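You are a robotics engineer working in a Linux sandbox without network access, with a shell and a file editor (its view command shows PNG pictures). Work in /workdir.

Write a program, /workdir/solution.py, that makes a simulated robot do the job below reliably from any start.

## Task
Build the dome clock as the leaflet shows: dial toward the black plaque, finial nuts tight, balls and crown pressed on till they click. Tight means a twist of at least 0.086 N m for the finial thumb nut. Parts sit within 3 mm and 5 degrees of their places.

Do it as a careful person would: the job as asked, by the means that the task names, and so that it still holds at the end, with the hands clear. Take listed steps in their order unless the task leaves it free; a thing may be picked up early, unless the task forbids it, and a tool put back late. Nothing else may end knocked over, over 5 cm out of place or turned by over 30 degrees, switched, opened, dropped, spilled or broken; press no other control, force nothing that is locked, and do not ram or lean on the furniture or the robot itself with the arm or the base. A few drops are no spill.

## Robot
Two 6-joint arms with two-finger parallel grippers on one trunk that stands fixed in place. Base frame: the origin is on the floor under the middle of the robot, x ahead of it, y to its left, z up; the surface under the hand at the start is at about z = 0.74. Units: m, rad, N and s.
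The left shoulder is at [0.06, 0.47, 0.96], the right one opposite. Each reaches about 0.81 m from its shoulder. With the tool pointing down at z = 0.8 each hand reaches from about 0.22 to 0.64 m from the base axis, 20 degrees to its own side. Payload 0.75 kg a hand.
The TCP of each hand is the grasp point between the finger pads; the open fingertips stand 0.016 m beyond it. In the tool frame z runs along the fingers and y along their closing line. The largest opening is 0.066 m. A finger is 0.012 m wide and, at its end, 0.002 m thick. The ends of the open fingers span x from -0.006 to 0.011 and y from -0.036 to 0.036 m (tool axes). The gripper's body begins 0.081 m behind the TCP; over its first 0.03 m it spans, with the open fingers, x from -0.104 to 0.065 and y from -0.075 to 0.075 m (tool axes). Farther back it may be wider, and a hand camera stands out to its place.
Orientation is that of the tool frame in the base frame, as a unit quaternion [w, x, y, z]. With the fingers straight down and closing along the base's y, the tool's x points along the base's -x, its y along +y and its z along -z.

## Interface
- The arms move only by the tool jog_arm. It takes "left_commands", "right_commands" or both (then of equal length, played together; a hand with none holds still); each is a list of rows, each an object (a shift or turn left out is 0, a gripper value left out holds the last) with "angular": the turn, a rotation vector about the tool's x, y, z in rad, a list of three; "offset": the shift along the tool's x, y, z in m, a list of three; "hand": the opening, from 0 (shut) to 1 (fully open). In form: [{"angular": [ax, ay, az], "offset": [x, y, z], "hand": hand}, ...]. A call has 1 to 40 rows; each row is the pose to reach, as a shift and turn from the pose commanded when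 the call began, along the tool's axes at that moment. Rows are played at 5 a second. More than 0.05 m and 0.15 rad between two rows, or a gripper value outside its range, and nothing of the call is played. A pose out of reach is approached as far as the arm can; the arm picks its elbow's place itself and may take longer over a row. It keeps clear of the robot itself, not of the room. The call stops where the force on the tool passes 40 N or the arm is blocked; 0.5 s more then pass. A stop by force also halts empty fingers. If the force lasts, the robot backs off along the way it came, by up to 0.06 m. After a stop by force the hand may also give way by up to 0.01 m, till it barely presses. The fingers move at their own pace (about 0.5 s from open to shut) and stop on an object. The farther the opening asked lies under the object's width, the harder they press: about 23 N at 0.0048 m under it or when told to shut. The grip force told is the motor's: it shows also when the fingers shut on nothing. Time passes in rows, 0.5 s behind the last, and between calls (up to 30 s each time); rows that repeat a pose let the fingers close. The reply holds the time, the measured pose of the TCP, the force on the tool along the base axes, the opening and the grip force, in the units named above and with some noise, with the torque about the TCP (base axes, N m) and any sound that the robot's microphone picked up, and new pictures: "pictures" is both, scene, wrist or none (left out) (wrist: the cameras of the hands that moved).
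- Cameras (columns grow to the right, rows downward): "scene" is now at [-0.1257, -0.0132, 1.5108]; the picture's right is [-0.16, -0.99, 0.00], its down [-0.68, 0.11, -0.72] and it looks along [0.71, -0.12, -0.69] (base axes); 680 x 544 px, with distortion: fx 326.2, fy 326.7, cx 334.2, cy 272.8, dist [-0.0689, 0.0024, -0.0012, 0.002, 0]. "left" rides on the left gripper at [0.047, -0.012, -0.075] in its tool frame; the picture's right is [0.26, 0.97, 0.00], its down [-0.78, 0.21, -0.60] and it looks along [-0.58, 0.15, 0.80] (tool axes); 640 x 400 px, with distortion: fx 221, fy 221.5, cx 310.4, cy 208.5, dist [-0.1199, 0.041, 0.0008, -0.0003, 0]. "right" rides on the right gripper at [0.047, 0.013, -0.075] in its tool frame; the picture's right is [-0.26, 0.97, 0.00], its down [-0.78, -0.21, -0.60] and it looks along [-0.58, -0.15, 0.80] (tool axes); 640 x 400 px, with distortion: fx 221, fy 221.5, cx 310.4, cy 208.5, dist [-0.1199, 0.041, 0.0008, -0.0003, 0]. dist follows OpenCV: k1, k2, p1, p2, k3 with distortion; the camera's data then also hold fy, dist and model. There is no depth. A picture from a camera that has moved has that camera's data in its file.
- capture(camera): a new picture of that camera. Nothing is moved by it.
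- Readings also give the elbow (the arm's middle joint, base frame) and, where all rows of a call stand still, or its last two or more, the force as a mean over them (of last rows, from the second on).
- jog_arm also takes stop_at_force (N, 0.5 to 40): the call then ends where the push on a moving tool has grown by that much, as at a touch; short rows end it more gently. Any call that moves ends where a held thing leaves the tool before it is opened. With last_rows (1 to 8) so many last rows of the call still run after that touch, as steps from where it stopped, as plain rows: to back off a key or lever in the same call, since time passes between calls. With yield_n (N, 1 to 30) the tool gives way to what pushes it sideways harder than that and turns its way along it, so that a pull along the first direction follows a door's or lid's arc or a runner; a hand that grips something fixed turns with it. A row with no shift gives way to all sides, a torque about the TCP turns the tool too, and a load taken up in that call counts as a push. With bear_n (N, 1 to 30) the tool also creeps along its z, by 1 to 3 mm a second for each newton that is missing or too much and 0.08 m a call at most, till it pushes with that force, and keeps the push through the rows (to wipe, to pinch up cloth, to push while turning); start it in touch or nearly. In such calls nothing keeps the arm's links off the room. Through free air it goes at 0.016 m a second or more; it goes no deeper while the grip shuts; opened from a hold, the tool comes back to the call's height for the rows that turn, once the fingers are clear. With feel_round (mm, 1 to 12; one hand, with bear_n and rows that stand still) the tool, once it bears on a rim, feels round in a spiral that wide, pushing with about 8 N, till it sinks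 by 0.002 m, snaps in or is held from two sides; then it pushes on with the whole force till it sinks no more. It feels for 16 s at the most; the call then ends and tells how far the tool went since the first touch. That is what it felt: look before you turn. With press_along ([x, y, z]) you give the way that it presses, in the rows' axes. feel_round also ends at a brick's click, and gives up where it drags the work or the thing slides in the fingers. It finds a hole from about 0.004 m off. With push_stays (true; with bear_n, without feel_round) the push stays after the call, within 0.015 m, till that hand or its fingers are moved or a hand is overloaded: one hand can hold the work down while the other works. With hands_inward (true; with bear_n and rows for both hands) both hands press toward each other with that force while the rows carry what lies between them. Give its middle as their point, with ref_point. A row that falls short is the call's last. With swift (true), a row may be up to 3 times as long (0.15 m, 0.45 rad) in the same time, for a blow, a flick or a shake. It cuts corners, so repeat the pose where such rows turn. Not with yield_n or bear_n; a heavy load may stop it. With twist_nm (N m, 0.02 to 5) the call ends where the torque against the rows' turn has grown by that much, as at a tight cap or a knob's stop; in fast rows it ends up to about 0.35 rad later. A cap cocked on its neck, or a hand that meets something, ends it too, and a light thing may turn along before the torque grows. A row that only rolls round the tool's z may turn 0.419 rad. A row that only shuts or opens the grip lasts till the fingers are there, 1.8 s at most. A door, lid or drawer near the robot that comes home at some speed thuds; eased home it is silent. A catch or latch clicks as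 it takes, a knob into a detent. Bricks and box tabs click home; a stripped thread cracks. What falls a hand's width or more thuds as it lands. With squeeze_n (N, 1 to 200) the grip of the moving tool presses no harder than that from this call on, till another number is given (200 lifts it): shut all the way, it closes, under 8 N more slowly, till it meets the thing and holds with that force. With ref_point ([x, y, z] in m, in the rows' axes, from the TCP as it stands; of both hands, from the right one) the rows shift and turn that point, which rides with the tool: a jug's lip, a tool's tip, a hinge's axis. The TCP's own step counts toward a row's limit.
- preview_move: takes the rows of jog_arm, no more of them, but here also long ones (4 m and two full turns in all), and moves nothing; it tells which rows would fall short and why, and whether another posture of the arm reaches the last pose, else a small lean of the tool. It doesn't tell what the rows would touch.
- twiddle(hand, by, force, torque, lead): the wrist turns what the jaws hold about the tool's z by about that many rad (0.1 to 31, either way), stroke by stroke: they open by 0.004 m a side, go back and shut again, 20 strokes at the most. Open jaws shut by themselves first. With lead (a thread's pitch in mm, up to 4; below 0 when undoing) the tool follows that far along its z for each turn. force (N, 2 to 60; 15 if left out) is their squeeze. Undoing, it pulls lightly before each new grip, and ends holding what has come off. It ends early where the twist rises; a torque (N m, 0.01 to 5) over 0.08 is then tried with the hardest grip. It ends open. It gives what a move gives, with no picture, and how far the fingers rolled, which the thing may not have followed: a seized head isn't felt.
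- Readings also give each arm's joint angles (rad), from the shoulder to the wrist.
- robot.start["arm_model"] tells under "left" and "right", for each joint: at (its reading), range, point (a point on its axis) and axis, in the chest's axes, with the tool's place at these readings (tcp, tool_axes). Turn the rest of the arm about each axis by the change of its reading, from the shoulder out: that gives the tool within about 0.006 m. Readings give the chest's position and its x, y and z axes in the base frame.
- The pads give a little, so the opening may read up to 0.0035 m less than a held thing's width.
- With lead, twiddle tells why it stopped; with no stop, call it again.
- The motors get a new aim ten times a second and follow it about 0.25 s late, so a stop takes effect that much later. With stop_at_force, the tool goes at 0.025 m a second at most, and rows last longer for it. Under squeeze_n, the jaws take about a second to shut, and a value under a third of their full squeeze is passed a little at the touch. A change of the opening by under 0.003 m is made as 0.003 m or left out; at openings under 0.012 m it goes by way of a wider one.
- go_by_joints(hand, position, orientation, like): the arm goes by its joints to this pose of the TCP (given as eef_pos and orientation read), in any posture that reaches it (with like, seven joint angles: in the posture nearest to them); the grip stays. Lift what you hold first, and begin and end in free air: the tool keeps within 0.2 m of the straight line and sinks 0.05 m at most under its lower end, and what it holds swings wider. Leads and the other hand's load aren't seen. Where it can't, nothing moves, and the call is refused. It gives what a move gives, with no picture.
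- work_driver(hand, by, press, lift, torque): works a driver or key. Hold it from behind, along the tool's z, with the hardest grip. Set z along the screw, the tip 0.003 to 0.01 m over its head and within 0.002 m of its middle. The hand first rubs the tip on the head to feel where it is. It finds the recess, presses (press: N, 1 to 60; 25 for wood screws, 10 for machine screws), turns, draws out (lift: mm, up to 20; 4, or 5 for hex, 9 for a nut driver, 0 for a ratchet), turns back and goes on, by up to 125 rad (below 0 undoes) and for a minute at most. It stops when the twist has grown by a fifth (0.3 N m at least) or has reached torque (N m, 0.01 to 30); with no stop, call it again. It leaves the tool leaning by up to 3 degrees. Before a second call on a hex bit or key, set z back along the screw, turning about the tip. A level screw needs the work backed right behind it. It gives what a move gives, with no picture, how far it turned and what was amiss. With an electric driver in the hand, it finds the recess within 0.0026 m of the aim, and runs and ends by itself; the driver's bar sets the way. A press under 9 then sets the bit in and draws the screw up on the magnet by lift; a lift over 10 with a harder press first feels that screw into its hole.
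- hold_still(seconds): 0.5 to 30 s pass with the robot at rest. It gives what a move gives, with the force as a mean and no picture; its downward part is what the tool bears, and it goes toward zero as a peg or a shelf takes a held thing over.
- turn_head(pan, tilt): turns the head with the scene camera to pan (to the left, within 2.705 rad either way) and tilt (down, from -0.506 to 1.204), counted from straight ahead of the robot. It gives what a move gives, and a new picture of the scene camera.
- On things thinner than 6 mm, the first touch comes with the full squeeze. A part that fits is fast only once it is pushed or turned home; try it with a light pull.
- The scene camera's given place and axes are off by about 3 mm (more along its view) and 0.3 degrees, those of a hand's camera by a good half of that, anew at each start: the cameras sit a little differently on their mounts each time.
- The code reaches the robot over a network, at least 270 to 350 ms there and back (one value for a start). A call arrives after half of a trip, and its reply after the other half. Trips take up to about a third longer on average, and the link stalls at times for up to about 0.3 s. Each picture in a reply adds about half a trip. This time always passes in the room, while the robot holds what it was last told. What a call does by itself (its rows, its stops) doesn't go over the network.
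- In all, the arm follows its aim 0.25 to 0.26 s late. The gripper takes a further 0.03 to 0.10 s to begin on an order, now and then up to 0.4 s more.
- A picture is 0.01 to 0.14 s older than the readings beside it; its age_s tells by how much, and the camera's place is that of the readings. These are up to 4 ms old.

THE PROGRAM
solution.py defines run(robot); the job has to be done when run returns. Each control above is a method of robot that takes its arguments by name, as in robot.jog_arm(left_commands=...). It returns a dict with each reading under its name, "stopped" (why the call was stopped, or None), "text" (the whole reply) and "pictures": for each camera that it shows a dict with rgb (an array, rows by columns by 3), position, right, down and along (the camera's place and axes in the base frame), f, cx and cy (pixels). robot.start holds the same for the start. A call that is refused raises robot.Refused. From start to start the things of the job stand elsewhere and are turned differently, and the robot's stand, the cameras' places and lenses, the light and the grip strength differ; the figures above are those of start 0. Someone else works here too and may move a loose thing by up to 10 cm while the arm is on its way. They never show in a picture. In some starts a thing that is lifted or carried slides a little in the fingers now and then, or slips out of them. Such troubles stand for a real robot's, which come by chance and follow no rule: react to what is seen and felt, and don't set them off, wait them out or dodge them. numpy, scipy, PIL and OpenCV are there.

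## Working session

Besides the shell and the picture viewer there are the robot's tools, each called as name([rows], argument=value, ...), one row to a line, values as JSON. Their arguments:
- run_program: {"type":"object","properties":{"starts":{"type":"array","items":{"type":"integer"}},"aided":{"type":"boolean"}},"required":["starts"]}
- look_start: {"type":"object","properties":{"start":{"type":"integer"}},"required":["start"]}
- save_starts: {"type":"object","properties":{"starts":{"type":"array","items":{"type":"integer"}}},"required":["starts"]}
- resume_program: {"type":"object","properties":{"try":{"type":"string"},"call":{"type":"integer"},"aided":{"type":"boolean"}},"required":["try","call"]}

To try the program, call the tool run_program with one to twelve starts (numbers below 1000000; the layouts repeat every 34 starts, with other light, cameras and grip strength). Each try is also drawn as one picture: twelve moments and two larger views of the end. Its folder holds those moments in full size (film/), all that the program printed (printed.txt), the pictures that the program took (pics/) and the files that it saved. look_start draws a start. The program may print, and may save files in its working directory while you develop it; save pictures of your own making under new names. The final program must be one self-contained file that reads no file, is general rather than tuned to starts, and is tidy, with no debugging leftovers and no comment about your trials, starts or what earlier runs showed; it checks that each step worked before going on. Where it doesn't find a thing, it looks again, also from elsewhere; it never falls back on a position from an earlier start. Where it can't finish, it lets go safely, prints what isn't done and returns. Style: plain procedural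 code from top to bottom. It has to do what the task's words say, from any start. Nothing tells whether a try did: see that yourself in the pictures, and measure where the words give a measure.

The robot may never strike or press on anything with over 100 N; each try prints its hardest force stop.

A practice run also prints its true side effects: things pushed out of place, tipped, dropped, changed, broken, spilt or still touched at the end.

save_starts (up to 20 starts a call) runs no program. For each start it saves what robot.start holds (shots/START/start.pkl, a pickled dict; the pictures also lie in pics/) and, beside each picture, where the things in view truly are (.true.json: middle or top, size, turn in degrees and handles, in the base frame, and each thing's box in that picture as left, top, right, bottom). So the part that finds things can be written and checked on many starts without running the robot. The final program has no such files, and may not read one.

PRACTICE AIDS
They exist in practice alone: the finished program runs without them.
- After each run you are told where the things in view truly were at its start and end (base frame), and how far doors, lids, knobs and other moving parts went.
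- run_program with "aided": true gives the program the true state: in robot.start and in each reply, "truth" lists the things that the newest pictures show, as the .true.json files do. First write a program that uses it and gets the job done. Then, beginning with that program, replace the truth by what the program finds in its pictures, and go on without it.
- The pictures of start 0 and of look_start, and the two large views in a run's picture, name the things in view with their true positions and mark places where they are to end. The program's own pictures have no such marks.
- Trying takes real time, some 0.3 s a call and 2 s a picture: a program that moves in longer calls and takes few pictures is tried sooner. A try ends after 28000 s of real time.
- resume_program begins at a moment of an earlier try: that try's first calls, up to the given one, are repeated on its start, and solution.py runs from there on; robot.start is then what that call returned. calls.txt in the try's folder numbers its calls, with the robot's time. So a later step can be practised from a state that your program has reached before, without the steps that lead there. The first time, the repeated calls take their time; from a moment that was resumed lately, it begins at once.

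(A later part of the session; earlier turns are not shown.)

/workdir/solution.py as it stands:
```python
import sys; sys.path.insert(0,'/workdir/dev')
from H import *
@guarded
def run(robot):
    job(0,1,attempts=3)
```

run_program(starts=[413,416,420,374,376,380,381,384,385,387,391,398], aided=true)

```text
start 413: the program ran to its end; ended at 352 s after 163 calls; force stops 0; side effects: none; picture: runs/046_start413/film.png
truly, at the start (base frame, m): clock base middle [0.528, -0.096, 0.796], turned -90.0 degrees; pendulum middle [0.64, 0.065, 0.772], turned -57.0 degrees; clock pillar middle [0.5, 0.3, 0.783], turned -90.0 degrees; clock pillar middle [0.5, 0.244, 0.783], turned -90.0 degrees; clock platform middle [0.558, 0.265, 0.766], turned -90.0 degrees; clock movement middle [0.673, -0.171, 0.776], turned 145.0 degrees; glass dome middle [0.574, -0.317, 0.851], turned -62.0 degrees; pendulum ball middle [0.36, 0.138, 0.749], turned -135.0 degrees; pendulum ball middle [0.479, 0.056, 0.749], turned 159.0 degrees; pendulum ball middle [0.525, 0.174, 0.757], turned -151.0 degrees; pendulum ball middle [0.675, 0.217, 0.749], turned 22.0 degrees; finial thumb nut middle [0.405, -0.133, 0.748], turned 173.0 degrees; finial thumb nut middle [0.347, -0.278, 0.748], turned 20.0 degrees; clock crown middle [0.361, -0.202, 0.748], turned -57.0 degrees; crown block middle [0.41, -0.34, 0.749], turned -90.0 degrees; clock parts board middle [0.5, 0.215, 0.751], turned -90.0 degrees
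truly, at the end (base frame, m): clock base middle [0.382, 0.003, 0.796], turned -108.0 degrees; pendulum middle [0.64, 0.065, 0.772], turned -57.0 degrees; clock pillar middle [0.5, 0.3, 0.783], turned -90.0 degrees; clock pillar middle [0.5, 0.244, 0.783], turned -90.0 degrees; clock platform middle [0.558, 0.265, 0.766], turned -90.0 degrees; clock movement middle [0.673, -0.171, 0.776], turned 145.0 degrees; glass dome middle [0.574, -0.317, 0.851], turned -62.0 degrees; pendulum ball middle [0.36, 0.138, 0.749], turned -135.0 degrees; pendulum ball middle [0.344, 0.221, 0.749], turned -37.0 degrees; pendulum ball middle [0.525, 0.174, 0.757], turned -151.0 degrees; pendulum ball middle [0.675, 0.217, 0.749], turned 22.0 degrees; finial thumb nut middle [0.315, -0.137, 0.748], turned 149.0 degrees; finial thumb nut middle [0.347, -0.278, 0.748], turned 20.0 degrees; clock crown middle [0.361, -0.202, 0.748], turned -57.0 degrees; clock parts board middle [0.5, 0.215, 0.751], turned -90.0 degrees; crown block middle [0.41, -0.34, 0.749], turned -90.0 degrees
calls 163 sim 351 real 452

start 416: the program ran to its end; ended at 313 s after 151 calls; force stops 0; side effects: none; picture: runs/046_start416/film.png
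truly, at the start (base frame, m): clock base middle [0.497, 0.106, 0.796], turned -41.0 degrees; pendulum middle [0.556, 0.366, 0.772], turned -99.0 degrees; clock pillar middle [0.4, 0.5, 0.783], turned -90.0 degrees; clock pillar middle [0.4, 0.444, 0.783], turned -90.0 degrees; clock platform middle [0.458, 0.465, 0.766], turned -90.0 degrees; clock movement middle [0.287, 0.031, 0.776], turned 37.0 degrees; glass dome middle [0.465, -0.253, 0.851], turned -159.0 degrees; pendulum ball middle [0.43, 0.27, 0.749], turned 83.0 degrees; pendulum ball middle [0.531, 0.264, 0.749], turned -111.0 degrees; pendulum ball middle [0.297, 0.191, 0.749], turned -143.0 degrees; pendulum ball middle [0.266, 0.491, 0.749], turned 123.0 degrees; finial thumb nut middle [0.466, -0.092, 0.748], turned -163.0 degrees; finial thumb nut middle [0.225, -0.088, 0.748], turned -72.0 degrees; clock crown middle [0.328, -0.219, 0.748], turned -122.0 degrees; crown block middle [0.31, -0.14, 0.749], turned -90.0 degrees; clock parts board middle [0.4, 0.415, 0.751], turned -90.0 degrees
truly, at the end (base frame, m): clock base middle [0.303, -0.019, 0.796], turned -44.0 degrees; pendulum middle [0.556, 0.366, 0.772], turned -99.0 degrees; clock pillar middle [0.4, 0.5, 0.783], turned -90.0 degrees; clock pillar middle [0.4, 0.444, 0.783], turned -90.0 degrees; clock platform middle [0.458, 0.465, 0.766], turned -90.0 degrees; clock movement middle [0.364, 0.23, 0.776], turned 60.0 degrees; glass dome middle [0.465, -0.253, 0.851], turned -159.0 degrees; pendulum ball middle [0.43, 0.27, 0.749], turned 83.0 degrees; pendulum ball middle [0.531, 0.264, 0.749], turned -111.0 degrees; pendulum ball middle [0.297, 0.191, 0.749], turned -143.0 degrees; pendulum ball middle [0.266, 0.491, 0.749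], turned 123.0 degrees; finial thumb nut middle [0.466, -0.092, 0.748], turned -163.0 degrees; finial thumb nut middle [0.264, 0.133, 0.748], turned 105.0 degrees; clock crown middle [0.328, -0.219, 0.748], turned -122.0 degrees; crown block middle [0.31, -0.14, 0.749], turned -90.0 degrees; clock parts board middle [0.4, 0.415, 0.751], turned -90.0 degrees
calls 151 sim 312 real 439

start 420: the program ran to its end; ended at 390 s after 155 calls; force stops 0; side effects: none; picture: runs/046_start420/film.png
truly, at the start (base frame, m): clock base middle [0.392, 0.031, 0.796], turned 172.0 degrees; pendulum middle [0.521, 0.209, 0.772], turned 101.0 degrees; clock pillar middle [0.387, 0.372, 0.783], turned -98.0 degrees; clock pillar middle [0.38, 0.317, 0.783], turned -98.0 degrees; clock platform middle [0.44, 0.33, 0.766], turned -98.0 degrees; clock movement middle [0.478, -0.171, 0.776], turned 145.0 degrees; glass dome middle [0.633, -0.269, 0.851], turned -78.0 degrees; pendulum ball middle [0.43, 0.474, 0.749], turned 40.0 degrees; pendulum ball middle [0.258, 0.04, 0.749], turned -6.0 degrees; pendulum ball middle [0.346, 0.463, 0.749], turned 121.0 degrees; pendulum ball middle [0.566, 0.276, 0.749], turned -46.0 degrees; finial thumb nut middle [0.537, -0.074, 0.748], turned 97.0 degrees; finial thumb nut middle [0.493, -0.102, 0.748], turned 136.0 degrees; clock crown middle [0.237, -0.023, 0.748], turned 57.0 degrees; clock parts board middle [0.376, 0.288, 0.751], turned -98.0 degrees; crown block middle [0.31, -0.24, 0.749], turned -90.0 degrees
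truly, at the end (base frame, m): clock base middle [0.36, -0.01, 0.796], turned 109.0 degrees; pendulum middle [0.521, 0.209, 0.772], turned 101.0 degrees; clock pillar middle [0.387, 0.372, 0.783], turned -98.0 degrees; clock pillar middle [0.38, 0.317, 0.783], turned -98.0 degrees; clock platform middle [0.44, 0.33, 0.766], turned -98.0 degrees; clock movement middle [0.478, -0.171, 0.776], turned 145.0 degrees; glass dome middle [0.633, -0.269, 0.851], turned -78.0 degrees; pendulum ball middle [0.43, 0.474, 0.749], turned 40.0 degrees; pendulum ball middle [0.258, 0.04, 0.749], turned -6.0 degrees; pendulum ball middle [0.346, 0.463, 0.749], turned 121.0 degrees; pendulum ball middle [0.576, 0.358, 0.749], turned -46.0 degrees; finial thumb nut middle [0.537, -0.074, 0.748], turned 97.0 degrees; finial thumb nut middle [0.493, -0.102, 0.748], turned 136.0 degrees; clock crown middle [0.237, -0.023, 0.748], turned 57.0 degrees; clock parts board middle [0.376, 0.288, 0.751], turned -98.0 degrees; leaflet middle [0.725, 0.166, 0.873], turned -89.0 degrees
calls 155 sim 390 real 523

start 374: the program ran to its end; ended at 527 s after 273 calls; force stops 0; side effects: none; picture: runs/046_start374/film.png
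truly, at the start (base frame, m): clock base middle [0.615, -0.067, 0.796], turned 2.0 degrees; pendulum middle [0.465, 0.044, 0.772], turned 25.0 degrees; clock pillar middle [0.45, 0.317, 0.783], turned -98.0 degrees; clock pillar middle [0.442, 0.261, 0.783], turned -98.0 degrees; clock platform middle [0.502, 0.274, 0.766], turned -98.0 degrees; clock movement middle [0.441, -0.118, 0.776], turned 53.0 degrees; glass dome middle [0.626, -0.333, 0.851], turned -145.0 degrees; pendulum ball middle [0.503, -0.105, 0.749], turned 106.0 degrees; pendulum ball middle [0.363, 0.02, 0.749], turned -75.0 degrees; pendulum ball middle [0.63, 0.115, 0.749], turned 76.0 degrees; pendulum ball middle [0.609, 0.351, 0.749], turned 34.0 degrees; finial thumb nut middle [0.431, -0.213, 0.748], turned -145.0 degrees; finial thumb nut middle [0.354, -0.051, 0.748], turned -8.0 degrees; clock crown middle [0.366, -0.146, 0.748], turned 83.0 degrees; clock parts board middle [0.438, 0.233, 0.751], turned -98.0 degrees; crown block middle [0.41, -0.34, 0.749], turned -90.0 degrees
truly, at the end (base frame, m): clock base middle [0.368, 0.009, 0.796], turned 93.0 degrees; pendulum middle [0.341, -0.24, 0.772], turned -179.0 degrees; clock pillar middle [0.45, 0.317, 0.783], turned -98.0 degrees; clock pillar middle [0.442, 0.261, 0.783], turned -98.0 degrees; clock platform middle [0.502, 0.274, 0.766], turned -98.0 degrees; clock movement middle [0.499, 0.451, 0.776], turned 0.0 degrees; glass dome middle [0.626, -0.333, 0.851], turned -145.0 degrees; pendulum ball middle [0.47, -0.27, 0.749], turned -29.0 degrees; pendulum ball middle [0.319, -0.111, 0.749], turned -106.0 degrees; pendulum ball middle [0.609, 0.351, 0.749], turned 34.0 degrees; finial thumb nut middle [0.431, -0.213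, 0.748], turned -145.0 degrees; finial thumb nut middle [0.46, -0.439, 0.748], turned 81.0 degrees; clock crown middle [0.366, -0.146, 0.748], turned 83.0 degrees; clock parts board middle [0.438, 0.233, 0.751], turned -98.0 degrees; leaflet middle [0.834, 0.039, 0.873], turned -85.0 degrees; crown block middle [0.41, -0.34, 0.749], turned -90.0 degrees
calls 272 sim 527 real 569

start 376: the program ran to its end; ended at 486 s after 246 calls; force stops 0; side effects: none; picture: runs/046_start376/film.png
truly, at the start (base frame, m): clock base middle [0.573, 0.013, 0.796], turned 131.0 degrees; pendulum middle [0.489, 0.494, 0.772], turned 24.0 degrees; clock pillar middle [0.433, 0.341, 0.783], turned -92.0 degrees; clock pillar middle [0.431, 0.285, 0.783], turned -92.0 degrees; clock platform middle [0.49, 0.304, 0.766], turned -92.0 degrees; clock movement middle [0.325, -0.011, 0.776], turned -83.0 degrees; glass dome middle [0.638, -0.314, 0.851], turned 58.0 degrees; pendulum ball middle [0.621, 0.339, 0.749], turned 52.0 degrees; pendulum ball middle [0.582, 0.23, 0.749], turned -117.0 degrees; pendulum ball middle [0.368, 0.073, 0.749], turned 67.0 degrees; pendulum ball middle [0.407, -0.061, 0.749], turned 57.0 degrees; finial thumb nut middle [0.427, -0.01, 0.748], turned 160.0 degrees; finial thumb nut middle [0.577, -0.157, 0.748], turned 99.0 degrees; clock crown middle [0.368, -0.319, 0.748], turned 33.0 degrees; crown block middle [0.41, -0.24, 0.749], turned -90.0 degrees; clock parts board middle [0.43, 0.256, 0.751], turned -92.0 degrees
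truly, at the end (base frame, m): clock base middle [0.379, -0.007, 0.796], turned 103.0 degrees; pendulum middle [0.489, 0.494, 0.772], turned 24.0 degrees; clock pillar middle [0.433, 0.341, 0.783], turned -92.0 degrees; clock pillar middle [0.431, 0.285, 0.783], turned -92.0 degrees; clock platform middle [0.49, 0.304, 0.766], turned -92.0 degrees; clock movement middle [0.339, -0.161, 0.776], turned -30.0 degrees; glass dome middle [0.638, -0.314, 0.851], turned 58.0 degrees; pendulum ball middle [0.621, 0.339, 0.749], turned 52.0 degrees; pendulum ball middle [0.582, 0.23, 0.749], turned -117.0 degrees; pendulum ball middle [0.492, -0.159, 0.749], turned 52.0 degrees; finial thumb nut middle [0.469, -0.42, 0.748], turned 70.0 degrees; finial thumb nut middle [0.577, -0.157, 0.748], turned 99.0 degrees; clock crown middle [0.368, -0.319, 0.748], turned 33.0 degrees; crown block middle [0.41, -0.24, 0.749], turned -90.0 degrees; clock parts board middle [0.43, 0.256, 0.751], turned -92.0 degrees
calls 246 sim 486 real 538

start 380: the program ran to its end; ended at 377 s after 183 calls; force stops 0; side effects: none; picture: runs/046_start380/film.png
truly, at the start (base frame, m): clock base middle [0.493, -0.025, 0.796], turned 178.0 degrees; pendulum middle [0.601, 0.134, 0.772], turned -113.0 degrees; clock pillar middle [0.45, 0.3, 0.783], turned -96.0 degrees; clock pillar middle [0.444, 0.244, 0.783], turned -96.0 degrees; clock platform middle [0.504, 0.259, 0.766], turned -96.0 degrees; clock movement middle [0.412, -0.157, 0.776], turned -179.0 degrees; glass dome middle [0.504, -0.293, 0.851], turned -135.0 degrees; pendulum ball middle [0.62, 0.316, 0.749], turned -47.0 degrees; pendulum ball middle [0.626, 0.207, 0.749], turned 126.0 degrees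; pendulum ball middle [0.428, 0.391, 0.749], turned -52.0 degrees; pendulum ball middle [0.387, 0.178, 0.757], turned -29.0 degrees; finial thumb nut middle [0.301, -0.089, 0.748], turned -99.0 degrees; finial thumb nut middle [0.372, 0.052, 0.748], turned -128.0 degrees; clock crown middle [0.342, -0.151, 0.748], turned 178.0 degrees; clock parts board middle [0.441, 0.215, 0.751], turned -96.0 degrees; crown block middle [0.36, -0.29, 0.749], turned -90.0 degrees
truly, at the end (base frame, m): clock base middle [0.339, 0.007, 0.796], turned -137.0 degrees; pendulum middle [0.601, 0.134, 0.772], turned -113.0 degrees; clock pillar middle [0.45, 0.3, 0.783], turned -96.0 degrees; clock pillar middle [0.444, 0.244, 0.783], turned -96.0 degrees; clock platform middle [0.504, 0.259, 0.766], turned -96.0 degrees; clock movement middle [0.412, -0.157, 0.776], turned -179.0 degrees; glass dome middle [0.504, -0.293, 0.851], turned -135.0 degrees; pendulum ball middle [0.62, 0.316, 0.749], turned -47.0 degrees; pendulum ball middle [0.626, 0.207, 0.749], turned 126.0 degrees; pendulum ball middle [0.428, 0.391, 0.749], turned -52.0 degrees; pendulum ball middle [0.387, 0.178, 0.757], turned -29.0 degrees; finial thumb nut middle [0.268, -0.151, 0.748], turned 137.0 degrees; finial thumb nut middle [0.29, 0.16, 0.748], turned 29.0 degrees; clock crown middle [0.342, -0.151, 0.748], turned 178.0 degrees; clock parts board middle [0.441, 0.215, 0.751], turned -96.0 degrees; crown block middle [0.36, -0.29, 0.749], turned -90.0 degrees
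calls 183 sim 377 real 498

start 381: the program ran to its end; ended at 373 s after 181 calls; force stops 0; side effects: none; picture: runs/046_start381/film.png
truly, at the start (base frame, m): clock base middle [0.513, -0.002, 0.796], turned -175.0 degrees; pendulum middle [0.365, 0.142, 0.772], turned -180.0 degrees; clock pillar middle [0.5, 0.485, 0.783], turned -90.0 degrees; clock pillar middle [0.5, 0.429, 0.783], turned -90.0 degrees; clock platform middle [0.558, 0.45, 0.766], turned -90.0 degrees; clock movement middle [0.376, -0.062, 0.776], turned -128.0 degrees; glass dome middle [0.48, -0.242, 0.851], turned -15.0 degrees; pendulum ball middle [0.487, 0.286, 0.757], turned 178.0 degrees; pendulum ball middle [0.312, 0.229, 0.749], turned 60.0 degrees; pendulum ball middle [0.254, 0.403, 0.749], turned 140.0 degrees; pendulum ball middle [0.257, 0.354, 0.749], turned 4.0 degrees; finial thumb nut middle [0.44, 0.243, 0.748], turned 100.0 degrees; finial thumb nut middle [0.284, -0.077, 0.748], turned -22.0 degrees; clock crown middle [0.389, 0.055, 0.748], turned -30.0 degrees; crown block middle [0.31, -0.19, 0.749], turned -90.0 degrees
truly, at the end (base frame, m): clock base middle [0.296, 0.027, 0.796], turned -157.0 degrees; pendulum middle [0.365, 0.142, 0.772], turned -180.0 degrees; clock pillar middle [0.5, 0.485, 0.783], turned -90.0 degrees; clock pillar middle [0.5, 0.429, 0.783], turned -90.0 degrees; clock platform middle [0.558, 0.45, 0.766], turned -90.0 degrees; clock movement middle [0.519, 0.177, 0.776], turned -150.0 degrees; glass dome middle [0.48, -0.242, 0.851], turned -15.0 degrees; pendulum ball middle [0.487, 0.286, 0.757], turned 178.0 degrees; pendulum ball middle [0.312, 0.229, 0.749], turned 60.0 degrees; pendulum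 ball middle [0.254, 0.403, 0.749], turned 140.0 degrees; pendulum ball middle [0.257, 0.354, 0.749], turned 4.0 degrees; finial thumb nut middle [0.44, 0.243, 0.748], turned 100.0 degrees; finial thumb nut middle [0.307, -0.114, 0.748], turned -52.0 degrees; clock crown middle [0.369, -0.125, 0.749], turned 29.0 degrees; crown block middle [0.31, -0.19, 0.749], turned -90.0 degrees; clock parts board middle [0.501, 0.4, 0.751], turned -90.0 degrees
calls 181 sim 373 real 481

start 384: the program ran to its end; ended at 404 s after 187 calls; force stops 0; side effects: none; picture: runs/046_start384/film.png
truly, at the start (base frame, m): clock base middle [0.466, 0.121, 0.796], turned -174.0 degrees; pendulum middle [0.31, 0.044, 0.772], turned 148.0 degrees; clock pillar middle [0.468, 0.51, 0.783], turned -90.0 degrees; clock pillar middle [0.469, 0.454, 0.783], turned -90.0 degrees; clock platform middle [0.526, 0.475, 0.766], turned -90.0 degrees; clock movement middle [0.504, -0.103, 0.776], turned 87.0 degrees; glass dome middle [0.658, -0.142, 0.851], turned 164.0 degrees; pendulum ball middle [0.492, 0.273, 0.749], turned 164.0 degrees; pendulum ball middle [0.625, 0.221, 0.749], turned -9.0 degrees; pendulum ball middle [0.32, 0.368, 0.749], turned -58.0 degrees; pendulum ball middle [0.454, 0.604, 0.749], turned 139.0 degrees; finial thumb nut middle [0.306, 0.17, 0.748], turned -18.0 degrees; finial thumb nut middle [0.285, -0.164, 0.748], turned 103.0 degrees; clock crown middle [0.523, 0.003, 0.748], turned 0.0 degrees; crown block middle [0.36, -0.14, 0.749], turned -90.0 degrees; clock parts board middle [0.469, 0.425, 0.751], turned -90.0 degrees
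truly, at the end (base frame, m): clock base middle [0.332, -0.013, 0.796], turned 101.0 degrees; pendulum middle [0.43, -0.241, 0.772], turned 121.0 degrees; clock pillar middle [0.468, 0.51, 0.783], turned -90.0 degrees; clock pillar middle [0.469, 0.454, 0.783], turned -90.0 degrees; clock platform middle [0.526, 0.475, 0.766], turned -90.0 degrees; clock movement middle [0.504, -0.103, 0.776], turned 87.0 degrees; glass dome middle [0.658, -0.142, 0.851], turned 164.0 degrees; pendulum ball middle [0.492, 0.273, 0.749], turned 164.0 degrees; pendulum ball middle [0.625, 0.221, 0.749], turned -9.0 degrees; pendulum ball middle [0.32, 0.368, 0.749], turned -58.0 degrees; pendulum ball middle [0.454, 0.604, 0.749], turned 139.0 degrees; finial thumb nut middle [0.306, 0.17, 0.748], turned -18.0 degrees; finial thumb nut middle [0.285, -0.164, 0.748], turned 103.0 degrees; clock crown middle [0.523, 0.003, 0.748], turned 0.0 degrees; crown block middle [0.36, -0.14, 0.749], turned -90.0 degrees
calls 187 sim 404 real 475

start 385: the program ran to its end; ended at 437 s after 214 calls; force stops 0; side effects: none; picture: runs/046_start385/film.png
truly, at the start (base frame, m): clock base middle [0.46, 0.152, 0.796], turned 0.0 degrees; pendulum middle [0.339, 0.369, 0.772], turned 79.0 degrees; clock pillar middle [0.45, 0.45, 0.783], turned -90.0 degrees; clock pillar middle [0.45, 0.394, 0.783], turned -90.0 degrees; clock platform middle [0.508, 0.415, 0.766], turned -90.0 degrees; clock movement middle [0.444, -0.038, 0.776], turned 27.0 degrees; glass dome middle [0.628, -0.23, 0.851], turned -106.0 degrees; pendulum ball middle [0.585, 0.35, 0.749], turned 103.0 degrees; pendulum ball middle [0.47, 0.275, 0.757], turned 117.0 degrees; pendulum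 ball middle [0.29, 0.27, 0.749], turned 5.0 degrees; pendulum ball middle [0.345, 0.219, 0.749], turned -101.0 degrees; finial thumb nut middle [0.379, -0.035, 0.748], turned -105.0 degrees; finial thumb nut middle [0.296, 0.075, 0.748], turned 179.0 degrees; clock crown middle [0.523, 0.0, 0.748], turned -58.0 degrees; clock parts board middle [0.45, 0.365, 0.751], turned -90.0 degrees; crown block middle [0.36, -0.19, 0.749], turned -90.0 degrees
truly, at the end (base frame, m): clock base middle [0.335, -0.002, 0.796], turned -87.0 degrees; pendulum middle [0.339, 0.369, 0.772], turned 79.0 degrees; clock pillar middle [0.45, 0.45, 0.783], turned -90.0 degrees; clock pillar middle [0.45, 0.394, 0.783], turned -90.0 degrees; clock platform middle [0.508, 0.415, 0.766], turned -90.0 degrees; clock movement middle [0.438, -0.291, 0.776], turned -60.0 degrees; glass dome middle [0.628, -0.23, 0.851], turned -106.0 degrees; pendulum ball middle [0.585, 0.35, 0.749], turned 103.0 degrees; pendulum ball middle [0.47, 0.275, 0.757], turned 117.0 degrees; pendulum ball middle [0.29, 0.27, 0.749], turned 5.0 degrees; pendulum ball middle [0.345, 0.219, 0.749], turned -101.0 degrees; finial thumb nut middle [0.449, -0.135, 0.748], turned -39.0 degrees; finial thumb nut middle [0.277, -0.143, 0.748], turned 178.0 degrees; clock crown middle [0.523, 0.0, 0.748], turned -58.0 degrees; crown block middle [0.36, -0.19, 0.749], turned -90.0 degrees; clock parts board middle [0.45, 0.365, 0.751], turned -90.0 degrees
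calls 214 sim 436 real 543

start 387: the program ran to its end; ended at 405 s after 188 calls; force stops 0; side effects: none; picture: runs/046_start387/film.png
truly, at the start (base frame, m): clock base middle [0.538, 0.094, 0.796], turned 11.0 degrees; pendulum middle [0.317, 0.307, 0.772], turned -85.0 degrees; clock pillar middle [0.493, 0.433, 0.783], turned -96.0 degrees; clock pillar middle [0.487, 0.377, 0.783], turned -96.0 degrees; clock platform middle [0.547, 0.392, 0.766], turned -96.0 degrees; clock movement middle [0.415, -0.105, 0.776], turned 2.0 degrees; glass dome middle [0.525, -0.245, 0.851], turned -90.0 degrees; pendulum ball middle [0.617, 0.507, 0.749], turned 21.0 degrees; pendulum ball middle [0.326, 0.434, 0.749], turned -152.0 degrees; pendulum ball middle [0.395, 0.554, 0.749], turned -66.0 degrees; pendulum ball middle [0.381, -0.009, 0.749], turned 152.0 degrees; finial thumb nut middle [0.439, -0.346, 0.748], turned 112.0 degrees; finial thumb nut middle [0.319, -0.017, 0.748], turned 147.0 degrees; clock crown middle [0.621, -0.248, 0.748], turned -147.0 degrees; crown block middle [0.36, -0.19, 0.749], turned -90.0 degrees; clock parts board middle [0.484, 0.348, 0.751], turned -96.0 degrees
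truly, at the end (base frame, m): clock base middle [0.333, -0.006, 0.796], turned 104.0 degrees; pendulum middle [0.317, 0.307, 0.772], turned -85.0 degrees; clock pillar middle [0.493, 0.433, 0.783], turned -96.0 degrees; clock pillar middle [0.487, 0.377, 0.783], turned -96.0 degrees; clock platform middle [0.547, 0.392, 0.766], turned -96.0 degrees; clock movement middle [0.415, -0.105, 0.776], turned 2.0 degrees; glass dome middle [0.525, -0.245, 0.851], turned -90.0 degrees; pendulum ball middle [0.326, 0.434, 0.749], turned -152.0 degrees; pendulum ball middle [0.395, 0.554, 0.749], turned -66.0 degrees; pendulum ball middle [0.293, 0.177, 0.749], turned -13.0 degrees; finial thumb nut middle [0.439, -0.346, 0.748], turned 112.0 degrees; finial thumb nut middle [0.274, -0.147, 0.748], turned -40.0 degrees; clock crown middle [0.621, -0.248, 0.748], turned -147.0 degrees; crown block middle [0.36, -0.19, 0.749], turned -90.0 degrees; clock parts board middle [0.484, 0.348, 0.751], turned -96.0 degrees; leaflet middle [0.784, 0.206, 0.873], turned -97.0 degrees
calls 188 sim 404 real 512

start 391: the program ran to its end; ended at 391 s after 198 calls; force stops 0; side effects: none; picture: runs/046_start391/film.png
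truly, at the start (base frame, m): clock base middle [0.547, -0.011, 0.796], turned 24.0 degrees; pendulum middle [0.371, 0.262, 0.772], turned 6.0 degrees; clock pillar middle [0.5, 0.35, 0.783], turned -90.0 degrees; clock pillar middle [0.5, 0.294, 0.783], turned -90.0 degrees; clock platform middle [0.558, 0.315, 0.766], turned -90.0 degrees; clock movement middle [0.528, -0.219, 0.776], turned 178.0 degrees; glass dome middle [0.465, -0.437, 0.851], turned 100.0 degrees; pendulum ball middle [0.317, 0.161, 0.749], turned 55.0 degrees; pendulum ball middle [0.345, -0.062, 0.749], turned -138.0 degrees; finial thumb nut middle [0.444, -0.138, 0.748], turned 177.0 degrees; finial thumb nut middle [0.39, 0.018, 0.748], turned -124.0 degrees; clock crown middle [0.377, -0.153, 0.748], turned 161.0 degrees; crown block middle [0.41, -0.29, 0.749], turned -90.0 degrees; clock parts board middle [0.5, 0.265, 0.751], turned -90.0 degrees
truly, at the end (base frame, m): clock base middle [0.377, 0.0, 0.796], turned 85.0 degrees; pendulum middle [0.371, 0.262, 0.772], turned 6.0 degrees; clock pillar middle [0.5, 0.35, 0.783], turned -90.0 degrees; clock pillar middle [0.5, 0.294, 0.783], turned -90.0 degrees; clock platform middle [0.558, 0.315, 0.766], turned -90.0 degrees; clock movement middle [0.528, -0.219, 0.776], turned 178.0 degrees; glass dome middle [0.465, -0.437, 0.851], turned 100.0 degrees; pendulum ball middle [0.712, 0.3, 0.749], turned 157.0 degrees; pendulum ball middle [0.658, 0.344, 0.749], turned 156.0 degrees; pendulum ball middle [0.317, 0.161, 0.749], turned 55.0 degrees; pendulum ball middle [0.319, -0.21, 0.749], turned -154.0 degrees; finial thumb nut middle [0.444, -0.138, 0.748], turned 177.0 degrees; finial thumb nut middle [0.32, -0.134, 0.748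], turned -60.0 degrees; clock crown middle [0.377, -0.153, 0.748], turned 161.0 degrees; crown block middle [0.41, -0.29, 0.749], turned -90.0 degrees; clock parts board middle [0.5, 0.265, 0.751], turned -90.0 degrees
calls 198 sim 391 real 449

start 398: the program ran to its end; ended at 397 s after 193 calls; force stops 0; side effects: none; picture: runs/046_start398/film.png
truly, at the start (base frame, m): clock base middle [0.591, 0.093, 0.796], turned -52.0 degrees; pendulum middle [0.391, 0.567, 0.772], turned -160.0 degrees; clock pillar middle [0.5, 0.45, 0.783], turned -90.0 degrees; clock pillar middle [0.5, 0.394, 0.783], turned -90.0 degrees; clock platform middle [0.558, 0.415, 0.766], turned -90.0 degrees; clock movement middle [0.362, 0.076, 0.776], turned 77.0 degrees; glass dome middle [0.633, -0.314, 0.851], turned 34.0 degrees; pendulum ball middle [0.623, 0.332, 0.749], turned 3.0 degrees; pendulum ball middle [0.343, 0.382, 0.749], turned -148.0 degrees; pendulum ball middle [0.35, 0.332, 0.749], turned -8.0 degrees; pendulum ball middle [0.424, 0.052, 0.749], turned -174.0 degrees; finial thumb nut middle [0.396, -0.264, 0.748], turned -31.0 degrees; finial thumb nut middle [0.473, -0.102, 0.748], turned 66.0 degrees; clock crown middle [0.63, -0.07, 0.748], turned -140.0 degrees; crown block middle [0.41, -0.19, 0.749], turned -90.0 degrees; clock parts board middle [0.5, 0.365, 0.751], turned -90.0 degrees
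truly, at the end (base frame, m): clock base middle [0.365, -0.007, 0.796], turned -82.0 degrees; pendulum middle [0.391, 0.567, 0.772], turned -160.0 degrees; clock pillar middle [0.5, 0.45, 0.783], turned -90.0 degrees; clock pillar middle [0.5, 0.394, 0.783], turned -90.0 degrees; clock platform middle [0.558, 0.415, 0.766], turned -90.0 degrees; clock movement middle [0.342, 0.187, 0.776], turned 30.0 degrees; glass dome middle [0.633, -0.314, 0.851], turned 34.0 degrees; pendulum ball middle [0.623, 0.332, 0.749], turned 3.0 degrees; pendulum ball middle [0.343, 0.382, 0.749], turned -148.0 degrees; pendulum ball middle [0.35, 0.332, 0.749], turned -8.0 degrees; pendulum ball middle [0.312, -0.162, 0.749], turned -54.0 degrees; finial thumb nut middle [0.396, -0.264, 0.748], turned -31.0 degrees; finial thumb nut middle [0.473, -0.102, 0.748], turned 66.0 degrees; clock crown middle [0.63, -0.07, 0.748], turned -140.0 degrees; crown block middle [0.41, -0.19, 0.749], turned -90.0 degrees; clock parts board middle [0.5, 0.365, 0.751], turned -90.0 degrees
calls 193 sim 397 real 484
```

```bash
cd /workdir; python tmp/d2.py 046; echo; for d in runs/046_*; do echo $d $(grep -c '^> drag' $d/log.txt) $(grep '^!!' $d/log.txt | head -3); done
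```

```text
6374 w17 g33 l60 ok x-185 y23 z0 t0 m0,-1 | 6374 w4 g32 l15 ok x-112 y109 z1 t91 m-0,-1 | 6376 w17 g29 l50 ok x-157 y73 z-0 t-0 m-0,-2 | 6376 w4 g29 l15 ok x-49 y22 z0 t-31 m-1,-0 | 6380 w18 g31 l40 ok x-8 y140 z1 t-0 m-1,-0 | 6380 w4 g31 l15 ok x30 y73 z-0 t45 m1,-0 | 6381 w18 g33 l30 ok x-49 y-214 z0 t1 m-1,0 | 6384 w18 g33 l30 ok x57 y-97 z0 t-1 m-0,0 | 6384 w18 g33 l30 ok x21 y7 z-0 t1 m-0,0 | 6384 w4 g33 l15 ok x-76 y-102 z1 t-75 m0,0 | 6385 w4 g33 l15 ok x-78 y-130 z1 t-91 m-2,-1 | 6385 w18 g33 l40 ok x-71 y-100 z0 t0 m0,1 | 6387 w5 g30 l30 ok x-122 y-18 z1 t75 m0,0 | 6387 w18 g30 l30 ok x-152 y-152 z0 t-1 m1,1 | 6391 w18 g25 l40 ok x-34 y-124 z0 t0 m1,0 | 6391 w18 g25 l30 ok x-15 y-0 z0 t0 m-1,-0 | 6391 w4 g25 l15 ok x-74 y-27 z0 t45 m-1,-1 | 6398 w17 g26 l60 ok x-54 y-214 z-0 t0 m-0,-0 | 6398 w5 g26 l15 ok x-47 y22 z0 t-31 m-0,1 | 6413 w18 g33 l30 ok x-149 y97 z-0 t0 m-0,-1 | 6416 w17 g28 l50 ok x202 y-120 z-1 t-1 m1,-2 | 6420 w5 g23 l30 ok x-103 y4 z0 t-60 m1,1 | 
runs/046_start374 2
runs/046_start376 2
runs/046_start380 2
runs/046_start381 1
runs/046_start384 3
runs/046_start385 2
runs/046_start387 2
runs/046_start391 3
runs/046_start398 2
runs/046_start413 1
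runs/046_start416 1
runs/046_start420 1
```

```bash
cd /workdir; cat src/m_run.py; cat src/k_handling.py
```

```text
# ---------------------------------------------------------------- the whole job

ATTEMPTS = 10
TROUBLES = (RuntimeError, LookupError, ValueError)  # a check failed, a thing has gone missing, a fit has no solution


def stand_back():
    """After a mishap, a hand that is down among the things lets go of what isn't its load, and rises clear of them."""
    for hand in HANDS:
        if not parked(hand):
            ARMS[hand].update(aim=None, trim=np.zeros(6))
            rest(hand)
            if not held_by(hand) and width_now(hand) < 0.05:
                set_opening(hand, width_now(hand) + 0.009)
            for _ in range(6):
                room = clearance(hand, joints_now(hand), width_now(hand), obstacles(), load_of(hand), 0.03)
                low = room < 0.025 or tool_now(hand)[2, 3] < TABLE + 0.07
                if not low or not joints_along(hand, [shifted(tool_now(hand), 0.04 * UP)], joints_now(hand)):
                    break
                rise(hand, 0.04)


def give_up():
    """Sets down what a hand still holds, and takes the arms away."""
    for action in (stand_back, unload, park):
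        try:
            action()
        except (*TROUBLES, NOW["robot"].Refused) as trouble:
            print("While giving up:", trouble)


def unload():
    for thing in held_things():
        shift_aside(thing["name"], lambda pose: {"cost": 0.0})


def press_askew():
    """Presses down the part last put on if it didn't show as it should. If that doesn't help, it has come off."""
    for name, next_kind, spots in (("pendulum", "ball", [(0, 0, 64)]), ("platform", "nut", [(-32, 0, 3), (32, 0, 3)]),
                                   ("movement", "crown", [(-16, 0, 60.5), (16, 0, 60.5)])):
        if built(name) and not built(next_kind) and THINGS[name].get("doubts"):
            NOW["part"] = {"clicked": False}
            if THINGS[name]["doubts"] > 3:
                lose(THINGS[name])
            for spot in spots if name in THINGS else ():
                press_on(THINGS[name], spot, 0, 6 + 4 * THINGS[name]["doubts"])


def carry_out(title, step):
    """Does one step; after a mishap it looks the table over and goes on from where things then are."""
    for attempt in range(ATTEMPTS):
        try:
            if attempt:
                stand_back()
            if step is not survey and (attempt or missing()):
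                if any(thing is not NOW["part"] or thing["kind"] == "dome" for thing in held_things()):
                    unload()
                press_askew()
                take_stock()
                for name in GROUPS[-1]:
                    if name not in THINGS and not held_things():
                        clear_deck(name)
            step()
            return True
        except (*TROUBLES, NOW["robot"].Refused) as trouble:
            print("At %s: %s." % (title, trouble))
    return False


def run(robot):
    NOW.update(robot=robot, reply=robot.start)
    for hand in HANDS:
        ARMS[hand]["aim"] = read_pose(robot.start, hand)
    for number, (title, step) in enumerate(STEPS):
        if not carry_out(title, step):
            give_up()
            print("Not done:", ", ".join(title for title, _ in STEPS[number:]))
            return
    print("The clock is built.")


# ---------------------------------------------------------------- taking things and setting them down

# The shifts and turns with which a part is tried when it doesn't go in at once.
SEARCH = ([np.r_[0, 0, 0, 0, 0, turn * DEG] for turn in (0, 0, 1.7, -1.7)]
          + [radius * MM * np.r_[np.cos(a), np.sin(a), 0, 0, 0, 0]
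             for radius in (1.4, 2.5) for a in np.arange(5) * 0.4 * np.pi + radius])


def tool_for(thing, pose, height=0.0):
    """The tool's pose that has the held thing so high above this pose."""
    return shifted(pose, height * UP) @ inverse(thing["in_hand"])


def squared(in_hand, plan):
    """A pose in the hand once the pads have centred the thing and turned it square to them."""
    pinch = carry(plan["grip"], plan["pad"])
    rot = rot_between(in_hand[:3, :3] @ plan["grip"][:3, 1], np.array([0, 1.0, 0])) @ in_hand[:3, :3]
    return pose_of(carry(in_hand, pinch) * [1, 0, 1] - rot @ pinch, rot)


def measure_held(thing, view, shift):
    """Corrects the thing's pose in the hand by a picture.

    It is taken to be within about 'shift' of where it was, unless it has clearly slid farther between the pads.
    """
    kind, tool = thing["kind"], view["tool"]
    pose, features, lever = tool @ thing["in_hand"], KINDS[kind]["features"], np.eye(6)
    lever[:3, 3:] = np.cross(np.eye(3), thing["in_hand"][:3, 3] - thing["hold"]["pad"]).T
    axes = np.kron(np.eye(2), tool[:3, :3]) @ lever

    def spread(shift, turn):
        sideways = min(0.3 * turn, 0.006)
        return axes @ np.diag(np.array([shift, 0.0005, shift, sideways, turn, sideways]) ** 2) @ axes.T

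    near = spread(shift, 0.002 if kind in ("ball", "dome") else 20 * shift)
    found = good_fit(view, features, pose, near, 0.55)
    if not found or found["share"] < 0.8:
        across = unit(np.cross(thing["hold"]["pad"] - MOUNT[view["camera"]][:3, 3], [0, 1, 0]))
        turns = np.array([0] if kind == "ball" else [-0.12, 0, 0.12])
        starts = [twisted(pose, axes @ np.r_[slip * across, 0, turn, 0])
                  for slip in np.arange(-5, 6, 2.5) * MM for turn in turns]
        if kind == "pillar":
            starts += [pose @ pose_of([0, 0, slip * MM]) for slip in np.arange(-14, 15, 2)]
        wide = spread(0.0015, 0.002 + 0.4 * turns.max())
        fits = [good_fit(view, features, start, wide, 0.65, (7, 5, 3, 2)) for start in starts]
        unmoved = fit(view, [(body, "any") for body, _ in features], pose, near)["share"]
        least = 0.12 + max(unmoved, found["share"] if found else 0)
        better = [other for other in fits if other and other["share"] > least]
        found = max(better, key=lambda other: other["share"], default=found)
    if found:
        thing["in_hand"] = inverse(tool) @ found["pose"]
    return bool(found)


def lower(hand, goal, heights, steer=0.55):
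    """Steps down through these heights above the goal, steering with the wrist. False at a touch."""
    for height in heights:
        if not sink(hand, shifted(goal, height * UP)):
            return False
        nudge(hand, steer * np.clip(miss(hand, goal), -0.003, 0.003))
    return True


def reach_for(thing, plan):
    """Brings the open fingers round the thing, making sure on the way that it is still there."""
    hand, was = plan["hand"], place_of(known(thing["name"]))
    ARMS[hand]["point"] = plan["pad"]
    open_wide(hand)
    travel(hand, plan["take"]["path"][-1])
    seen = look_for(thing, hand)
    change_opening(hand, plan["opening"])
    for height in (0.035, 0.018):
        if seen is False and thing["where"] == "loose" and thing["name"] != "base":
            lose(thing)
        if seen is False or gap(was, place_of(thing)) > 0.008 or norm(twist_between(was, place_of(thing))[3:]) > 0.3:
            raise RuntimeError("the %s is not where it was" % thing["kind"])
        if not slide(hand, shifted(place_of(thing) @ plan["grip"], height * UP)):
            ROOM["barred"].append((hand, plan["take"]["tool"]))
            raise RuntimeError("the hand has met something on its way to the %s" % thing["kind"])
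        if height > 0.02:
            seen = bool(look_for(thing, hand) or seen and thing["name"] in THINGS)
    lower(hand, place_of(thing) @ plan["grip"], (0.011, 0.005, 0))


def grasp(thing, plan):
    """Shuts the fingers on the thing, and checks by their opening that they have it."""
    hand = plan["hand"]
    reach_for(thing, plan)
    set_opening(hand, 0)
    if not holds(hand, plan):
        set_opening(hand, plan["opening"])
        if thing["name"] == "base":
            put_disc(place_of(thing), 0.01)
        elif thing["where"] == "loose":
            lose(thing)
        raise RuntimeError("the fingers didn't shut on the %s" % thing["kind"])


def take(thing, plan):
    hand = plan["hand"]
    grasp(thing, plan)
    thing.update(where=hand, in_hand=squared(inverse(tool_now(hand)) @ place_of(thing), plan),
                 hold={key: plan[key] for key in ("pad", "widths", "opening", "rough")} | {"cost": 0.0})
    rise(hand, LIFT)
    measure_held(thing, picture(hand), 0.001)


def bring(thing, plan, goal):
    """Carries the held thing to the top of the plan's way down to the goal."""
    hand = plan["hand"]
    ARMS[hand]["point"] = thing["in_hand"][:3, 3]
    q = true_joints(hand, tool_for(thing, goal, plan["set"]["rise"]), plan["set"]["path"][-1])
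    travel(hand, plan["set"]["path"][-1] if q is None else q)


def set_down(thing, plan):
    """Sets the held thing on the table at the plan's goal and sees where it came to rest."""
    hand, goal = plan["hand"], plan["goal"]
    bring(thing, plan, goal)
    measure_held(thing, look(hand), 0.0007)
    for height in (0.03, 0.012):
        slide(hand, tool_for(thing, goal, height))
    lower(hand, tool_for(thing, goal), (0.005, 0.002, 0, -0.002))
    put_at_rest(thing["name"], goal, 0.003, 0.2)
    set_opening(hand, plan["opening"] - 0.004)
    rise(hand, LIFT)
    open_wide(hand)
    seen = look_for(thing, hand)
    place = seen is None and viewpoint(middle_of(thing), 0.09, hands=[hand])
    if place:
        travel(*place)
        seen = look_for(thing, hand)
    if not seen:
        lose(thing)
        raise RuntimeError("the %s didn't stay where it was set down" % thing["kind"])


def shift_aside(name, onward):
    """Moves the thing to a free place from which 'onward' has a good plan. False if there is none."""
    thing = known(name)
    plan = plan_stop(thing, onward)
    if plan and thing["where"] not in HANDS:
        take(thing, plan)
    if plan:
        set_down(thing, plan)
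    return bool(plan)


def has_grip(thing):
    """True if a hand can take the thing where it is, and not only by a makeshift grip."""
    here, cloud = place_of(thing), obstacles([thing["name"]])
    own = carry(here, KINDS[thing["kind"]]["skin"]).T
    grips = [grip for grip in grips_on(thing["kind"], here) if grip["cost"] < 5]
    places = [(station(hand, here @ grip["grip"], LIFT), grip) for hand in HANDS for grip in grips]
    return any(place["cost"] < 3 and crowding(place, grip["opening"], cloud, own) < 2
               for place, grip in sorted(places, key=lambda pair: pair[0]["cost"]))


def put_away(thing):
    """Moves a thing to a free place from which it can be taken again."""
    return shift_aside(thing["name"], lambda pose: plan_carry(thing, pose, all_round(pose, 4), LIFT))


def clear_deck(name):
    """Seeks a small part that is nowhere on the table on the base's deck, and takes it off."""
    kind, point, score, pose = kind_named(name), middle_of(THINGS["base"]), 0.0, None
    for distance in (0.12, 0.06):
        views = close_views([point], distance, 4)
        if len(views) < 3:
            return
        score, pose = seek_on_deck(views, kind)
        point = carry(pose, outer_body(kind)["middle"])
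    if score > 0.65:
        thing = put_at_rest(name, pose, 0.001, 0.05)
        thing.update(where="watched", features=[(outer_body(kind), "any")])
        try:
            put_away(thing)
        finally:
            if thing["where"] in ("watched", "built"):
                lose(thing)


def grip_with(thing, other, pose):
    """True if a hand could take the thing, were the other one at this pose."""
    stay = other["stay"]
    other["stay"] = dict(stay, pose=pose)
    free = has_grip(thing)
    other["stay"] = stay
    return free


def clear_round(thing):
    """Moves away the loose part that keeps the hands from the thing. False if there is none."""
    here = place_of(thing)
    others = [other for other in THINGS.values() if other is not thing and other["where"] == "loose"
              and other["kind"] not in ("base", *FIXTURES) and gap(place_of(other), here) < 0.3]
    for other in sorted(others, key=lambda other: gap(place_of(other), here) - outer_body(other["kind"])["middle"][2]):
        def onward(pose):
            return grip_with(thing, other, pose) and plan_carry(other, pose, all_round(pose, 4), LIFT)

        if grip_with(thing, other, pose_of()) and shift_aside(other["name"], onward):
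            return True
    return False


def make_ready(name, onward):
    """The plan that 'onward' makes for the thing, after stops on the table to turn it or bring it nearer at need."""
    for stops in range(5):
        thing = known(name)
        plan = onward(starting_pose(thing))
        if plan and plan["cost"] < 6 + 3 * stops:
            return plan
        freed = thing["where"] == "loose" and not has_grip(thing) and clear_round(thing)
        if not freed and not shift_aside(name, onward):
            break
    if not plan:
        if thing["where"] == "loose":
            lose(thing)  # to look at it afresh
        raise RuntimeError("no hand can bring the %s to its place" % kind_named(name))
    return plan


def let_down(hand, goal, entry, short):
    """Lets the held thing down till the tool is at the goal, or 'short' of it; it meets its mate 'entry' higher.

    Tells whether it got there.
    """
    def height():
        return -miss(hand, goal)[2]

    lower(hand, goal, entry + np.array([0.014, 0.009, 0.004]))
    near = np.arange(entry - 0.001, max(entry - 0.010, short + 0.002), -0.004)
    lower(hand, goal, [*near, *np.arange(entry - 0.022, short + 0.006, -0.015), short + 0.001], steer=0)
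    for _ in range(30):
        before = height()
        if before < short - 0.003 or not press(hand, goal, 7) or before - height() < 0.001:
            break
    return height() < short + min(0.3 * entry, 0.0025 + 0.04 * entry)


def seat_part(name, host, mounts, entry, drop, short=0.0):
    """Fetches a part and lets it down onto its host, at the handiest of these poses in the host's frame.

    Once it is let go there it counts as built.
    """
    def onward(pose):
        return plan_carry(THINGS[name], pose, [levelled(place_of(THINGS[host]) @ mount) for mount in mounts], drop)

    watch("base", doubt_of(0.001, 0.015))
    plan = make_ready(name, onward)
    thing, hand = known(name), plan["hand"]
    mount = min(mounts, key=lambda mount: norm(twist_between(place_of(THINGS[host]) @ mount, plan["goal"])))
    if thing["where"] not in HANDS:
        preview(plan)
        take(thing, plan)

    def seat():
        return levelled(place_of(THINGS[host]) @ mount)

    bring(thing, plan, seat())
    NOW["part"], thing["clicked"], thing["tight"] = thing, False, False
    for height in np.linspace(drop, entry + 0.022, 2 + int((drop - entry) / 0.06))[1:]:
        measure_held(thing, look(hand), 0.0007)
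        slide(hand, tool_for(thing, seat(), height))
    for attempt, offset in enumerate(SEARCH):
        was, view = tool_for(thing, seat()), look(hand)
        measure_held(thing, view, 0.0007)
        if attempt and host == "pendulum":
            find_turn(watch(host, doubt_of(0.001)), place_of(THINGS[host]), [view], 20 * DEG)
        if norm(twist_between(was, tool_for(thing, seat())) * [1, 1, 0, 0.1, 0.1, 0.1]) > 0.002:
            for height in (0.032, 0.022):
                slide(hand, tool_for(thing, twisted(seat(), offset), entry + height), pace=0.01)
        rocked = (levelled(place_of(THINGS[host])) @ mount)[2, 3] - seat()[2, 3]
        if let_down(hand, tool_for(thing, twisted(seat(), offset)), entry, short + rocked) or thing["clicked"]:
            fasten(thing, host, place_of(THINGS[host]) @ mount)
            leave(plan)
            return
        for height in (0.035, 0.026):
            slide(hand, tool_for(thing, twisted(seat(), offset), entry + height), pace=0.01)
        if host != "pendulum":
            watch(host, doubt_of(0.0007, 0.012))
    slide(hand, tool_for(thing, seat(), drop))
    thing["failures"] = thing.get("failures", 0) + 1
    if thing["failures"] % 2 == 0:
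        put_away(thing)  # to take it afresh
    raise RuntimeError("the %s doesn't go on" % thing["kind"])


def preview(plan):
    """A look at the seat with the empty hand, from the posture in which the part will come."""
    hand, cloud = plan["hand"], obstacles()
    for q in plan["set"]["path"][-2:]:
        if clearance(hand, q, WIDEST, cloud) > 0.008:
            open_wide(hand)
            travel(hand, q)
            look(hand)
            return


def leave(plan):
    """Lets go of a part that has been seated."""
    set_opening(plan["hand"], plan["opening"] - 0.004)
    rise(plan["hand"], min(plan["set"]["rise"], LIFT))


def press_on(thing, spot, opening, hardest=30):
    """Presses on a spot of the thing (mm) with the fingertips, harder and harder till it clicks."""
    point, cloud, places = np.array([0.0045, 0, 0.016]), obstacles([thing["name"]]), []
    for hand in HANDS:
        for lean in (0, 15 * DEG):
            for heading in np.arange(SPOKES) * SPOKE:
                rot = tool_rot(heading, lean)
                place = station(hand, pose_of(carry(place_of(thing), MM * np.array(spot)) - rot @ point, rot), 0.05)
                if place["path"]:
                    places.append((place["cost"] + 4 * lean + 0.1 * norm(place["path"][-1] - joints_now(hand)), place))
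    places = sorted(places, key=lambda pair: pair[0])[:40]
    places = [(cost + crowding(place, opening, cloud), place) for cost, place in places]
    cost, place = min(places, key=lambda pair: pair[0], default=(np.inf, None))
    if cost == np.inf:
        raise RuntimeError("no hand can press on the %s" % thing["kind"])
    hand, goal = place["hand"], place["tool"]
    ARMS[hand]["point"] = point
    change_opening(hand, opening)
    travel(hand, place["path"][-1])
    for height in (0.032, 0.018):
        slide(hand, shifted(goal, height * UP))
    lower(hand, goal, (0.013, 0.008, 0.003))
    lower(hand, goal, (0, -0.003), steer=0)
    for force in range(6, hardest + 1, 4):
        if NOW["part"]["clicked"] or norm(miss(hand, goal)) > 0.009 or not press(hand, goal, force):
            break
    rise(hand, 0.05)
```

```bash
cd /workdir/dev; python -c "import du,H"; cd ..; cp solution.py tmp/harness_job01.py; cp dev/S.py solution.py; cp dev/S.py tmp/S_047.py; python tmp/unused.py; awk 'length>120' solution.py; wc -l solution.py; head -40 solution.py
```

```text
unused run
local unused unload pose
3202 solution.py
"""Builds the dome clock: base, pendulum, balls, pillars, platform, nuts, movement, crown, dome."""
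from itertools import product

import cv2
import numpy as np
from scipy import ndimage
from scipy.optimize import linear_sum_assignment
from scipy.spatial import ConvexHull, KDTree
from scipy.spatial.transform import Rotation

TABLE = 0.74
MM = 0.001
DEG = np.pi / 180
UP = np.array([0.0, 0.0, 1.0])
HANDS = ("left", "right")

# ---------------------------------------------------------------- poses


def rot_x(a):
    c, s = np.cos(a), np.sin(a)
    return np.array([[1, 0, 0], [0, c, -s], [0, s, c]])


def rot_y(a):
    c, s = np.cos(a), np.sin(a)
    return np.array([[c, 0, s], [0, 1, 0], [-s, 0, c]])


def rot_z(a):
    c, s = np.cos(a), np.sin(a)
    return np.array([[c, -s, 0], [s, c, 0], [0, 0, 1]])


def rot_of(vector):
    return cv2.Rodrigues(np.array(vector, float))[0]


def vector_of(rot):
    return Rotation.from_matrix(rot).as_rotvec()
```

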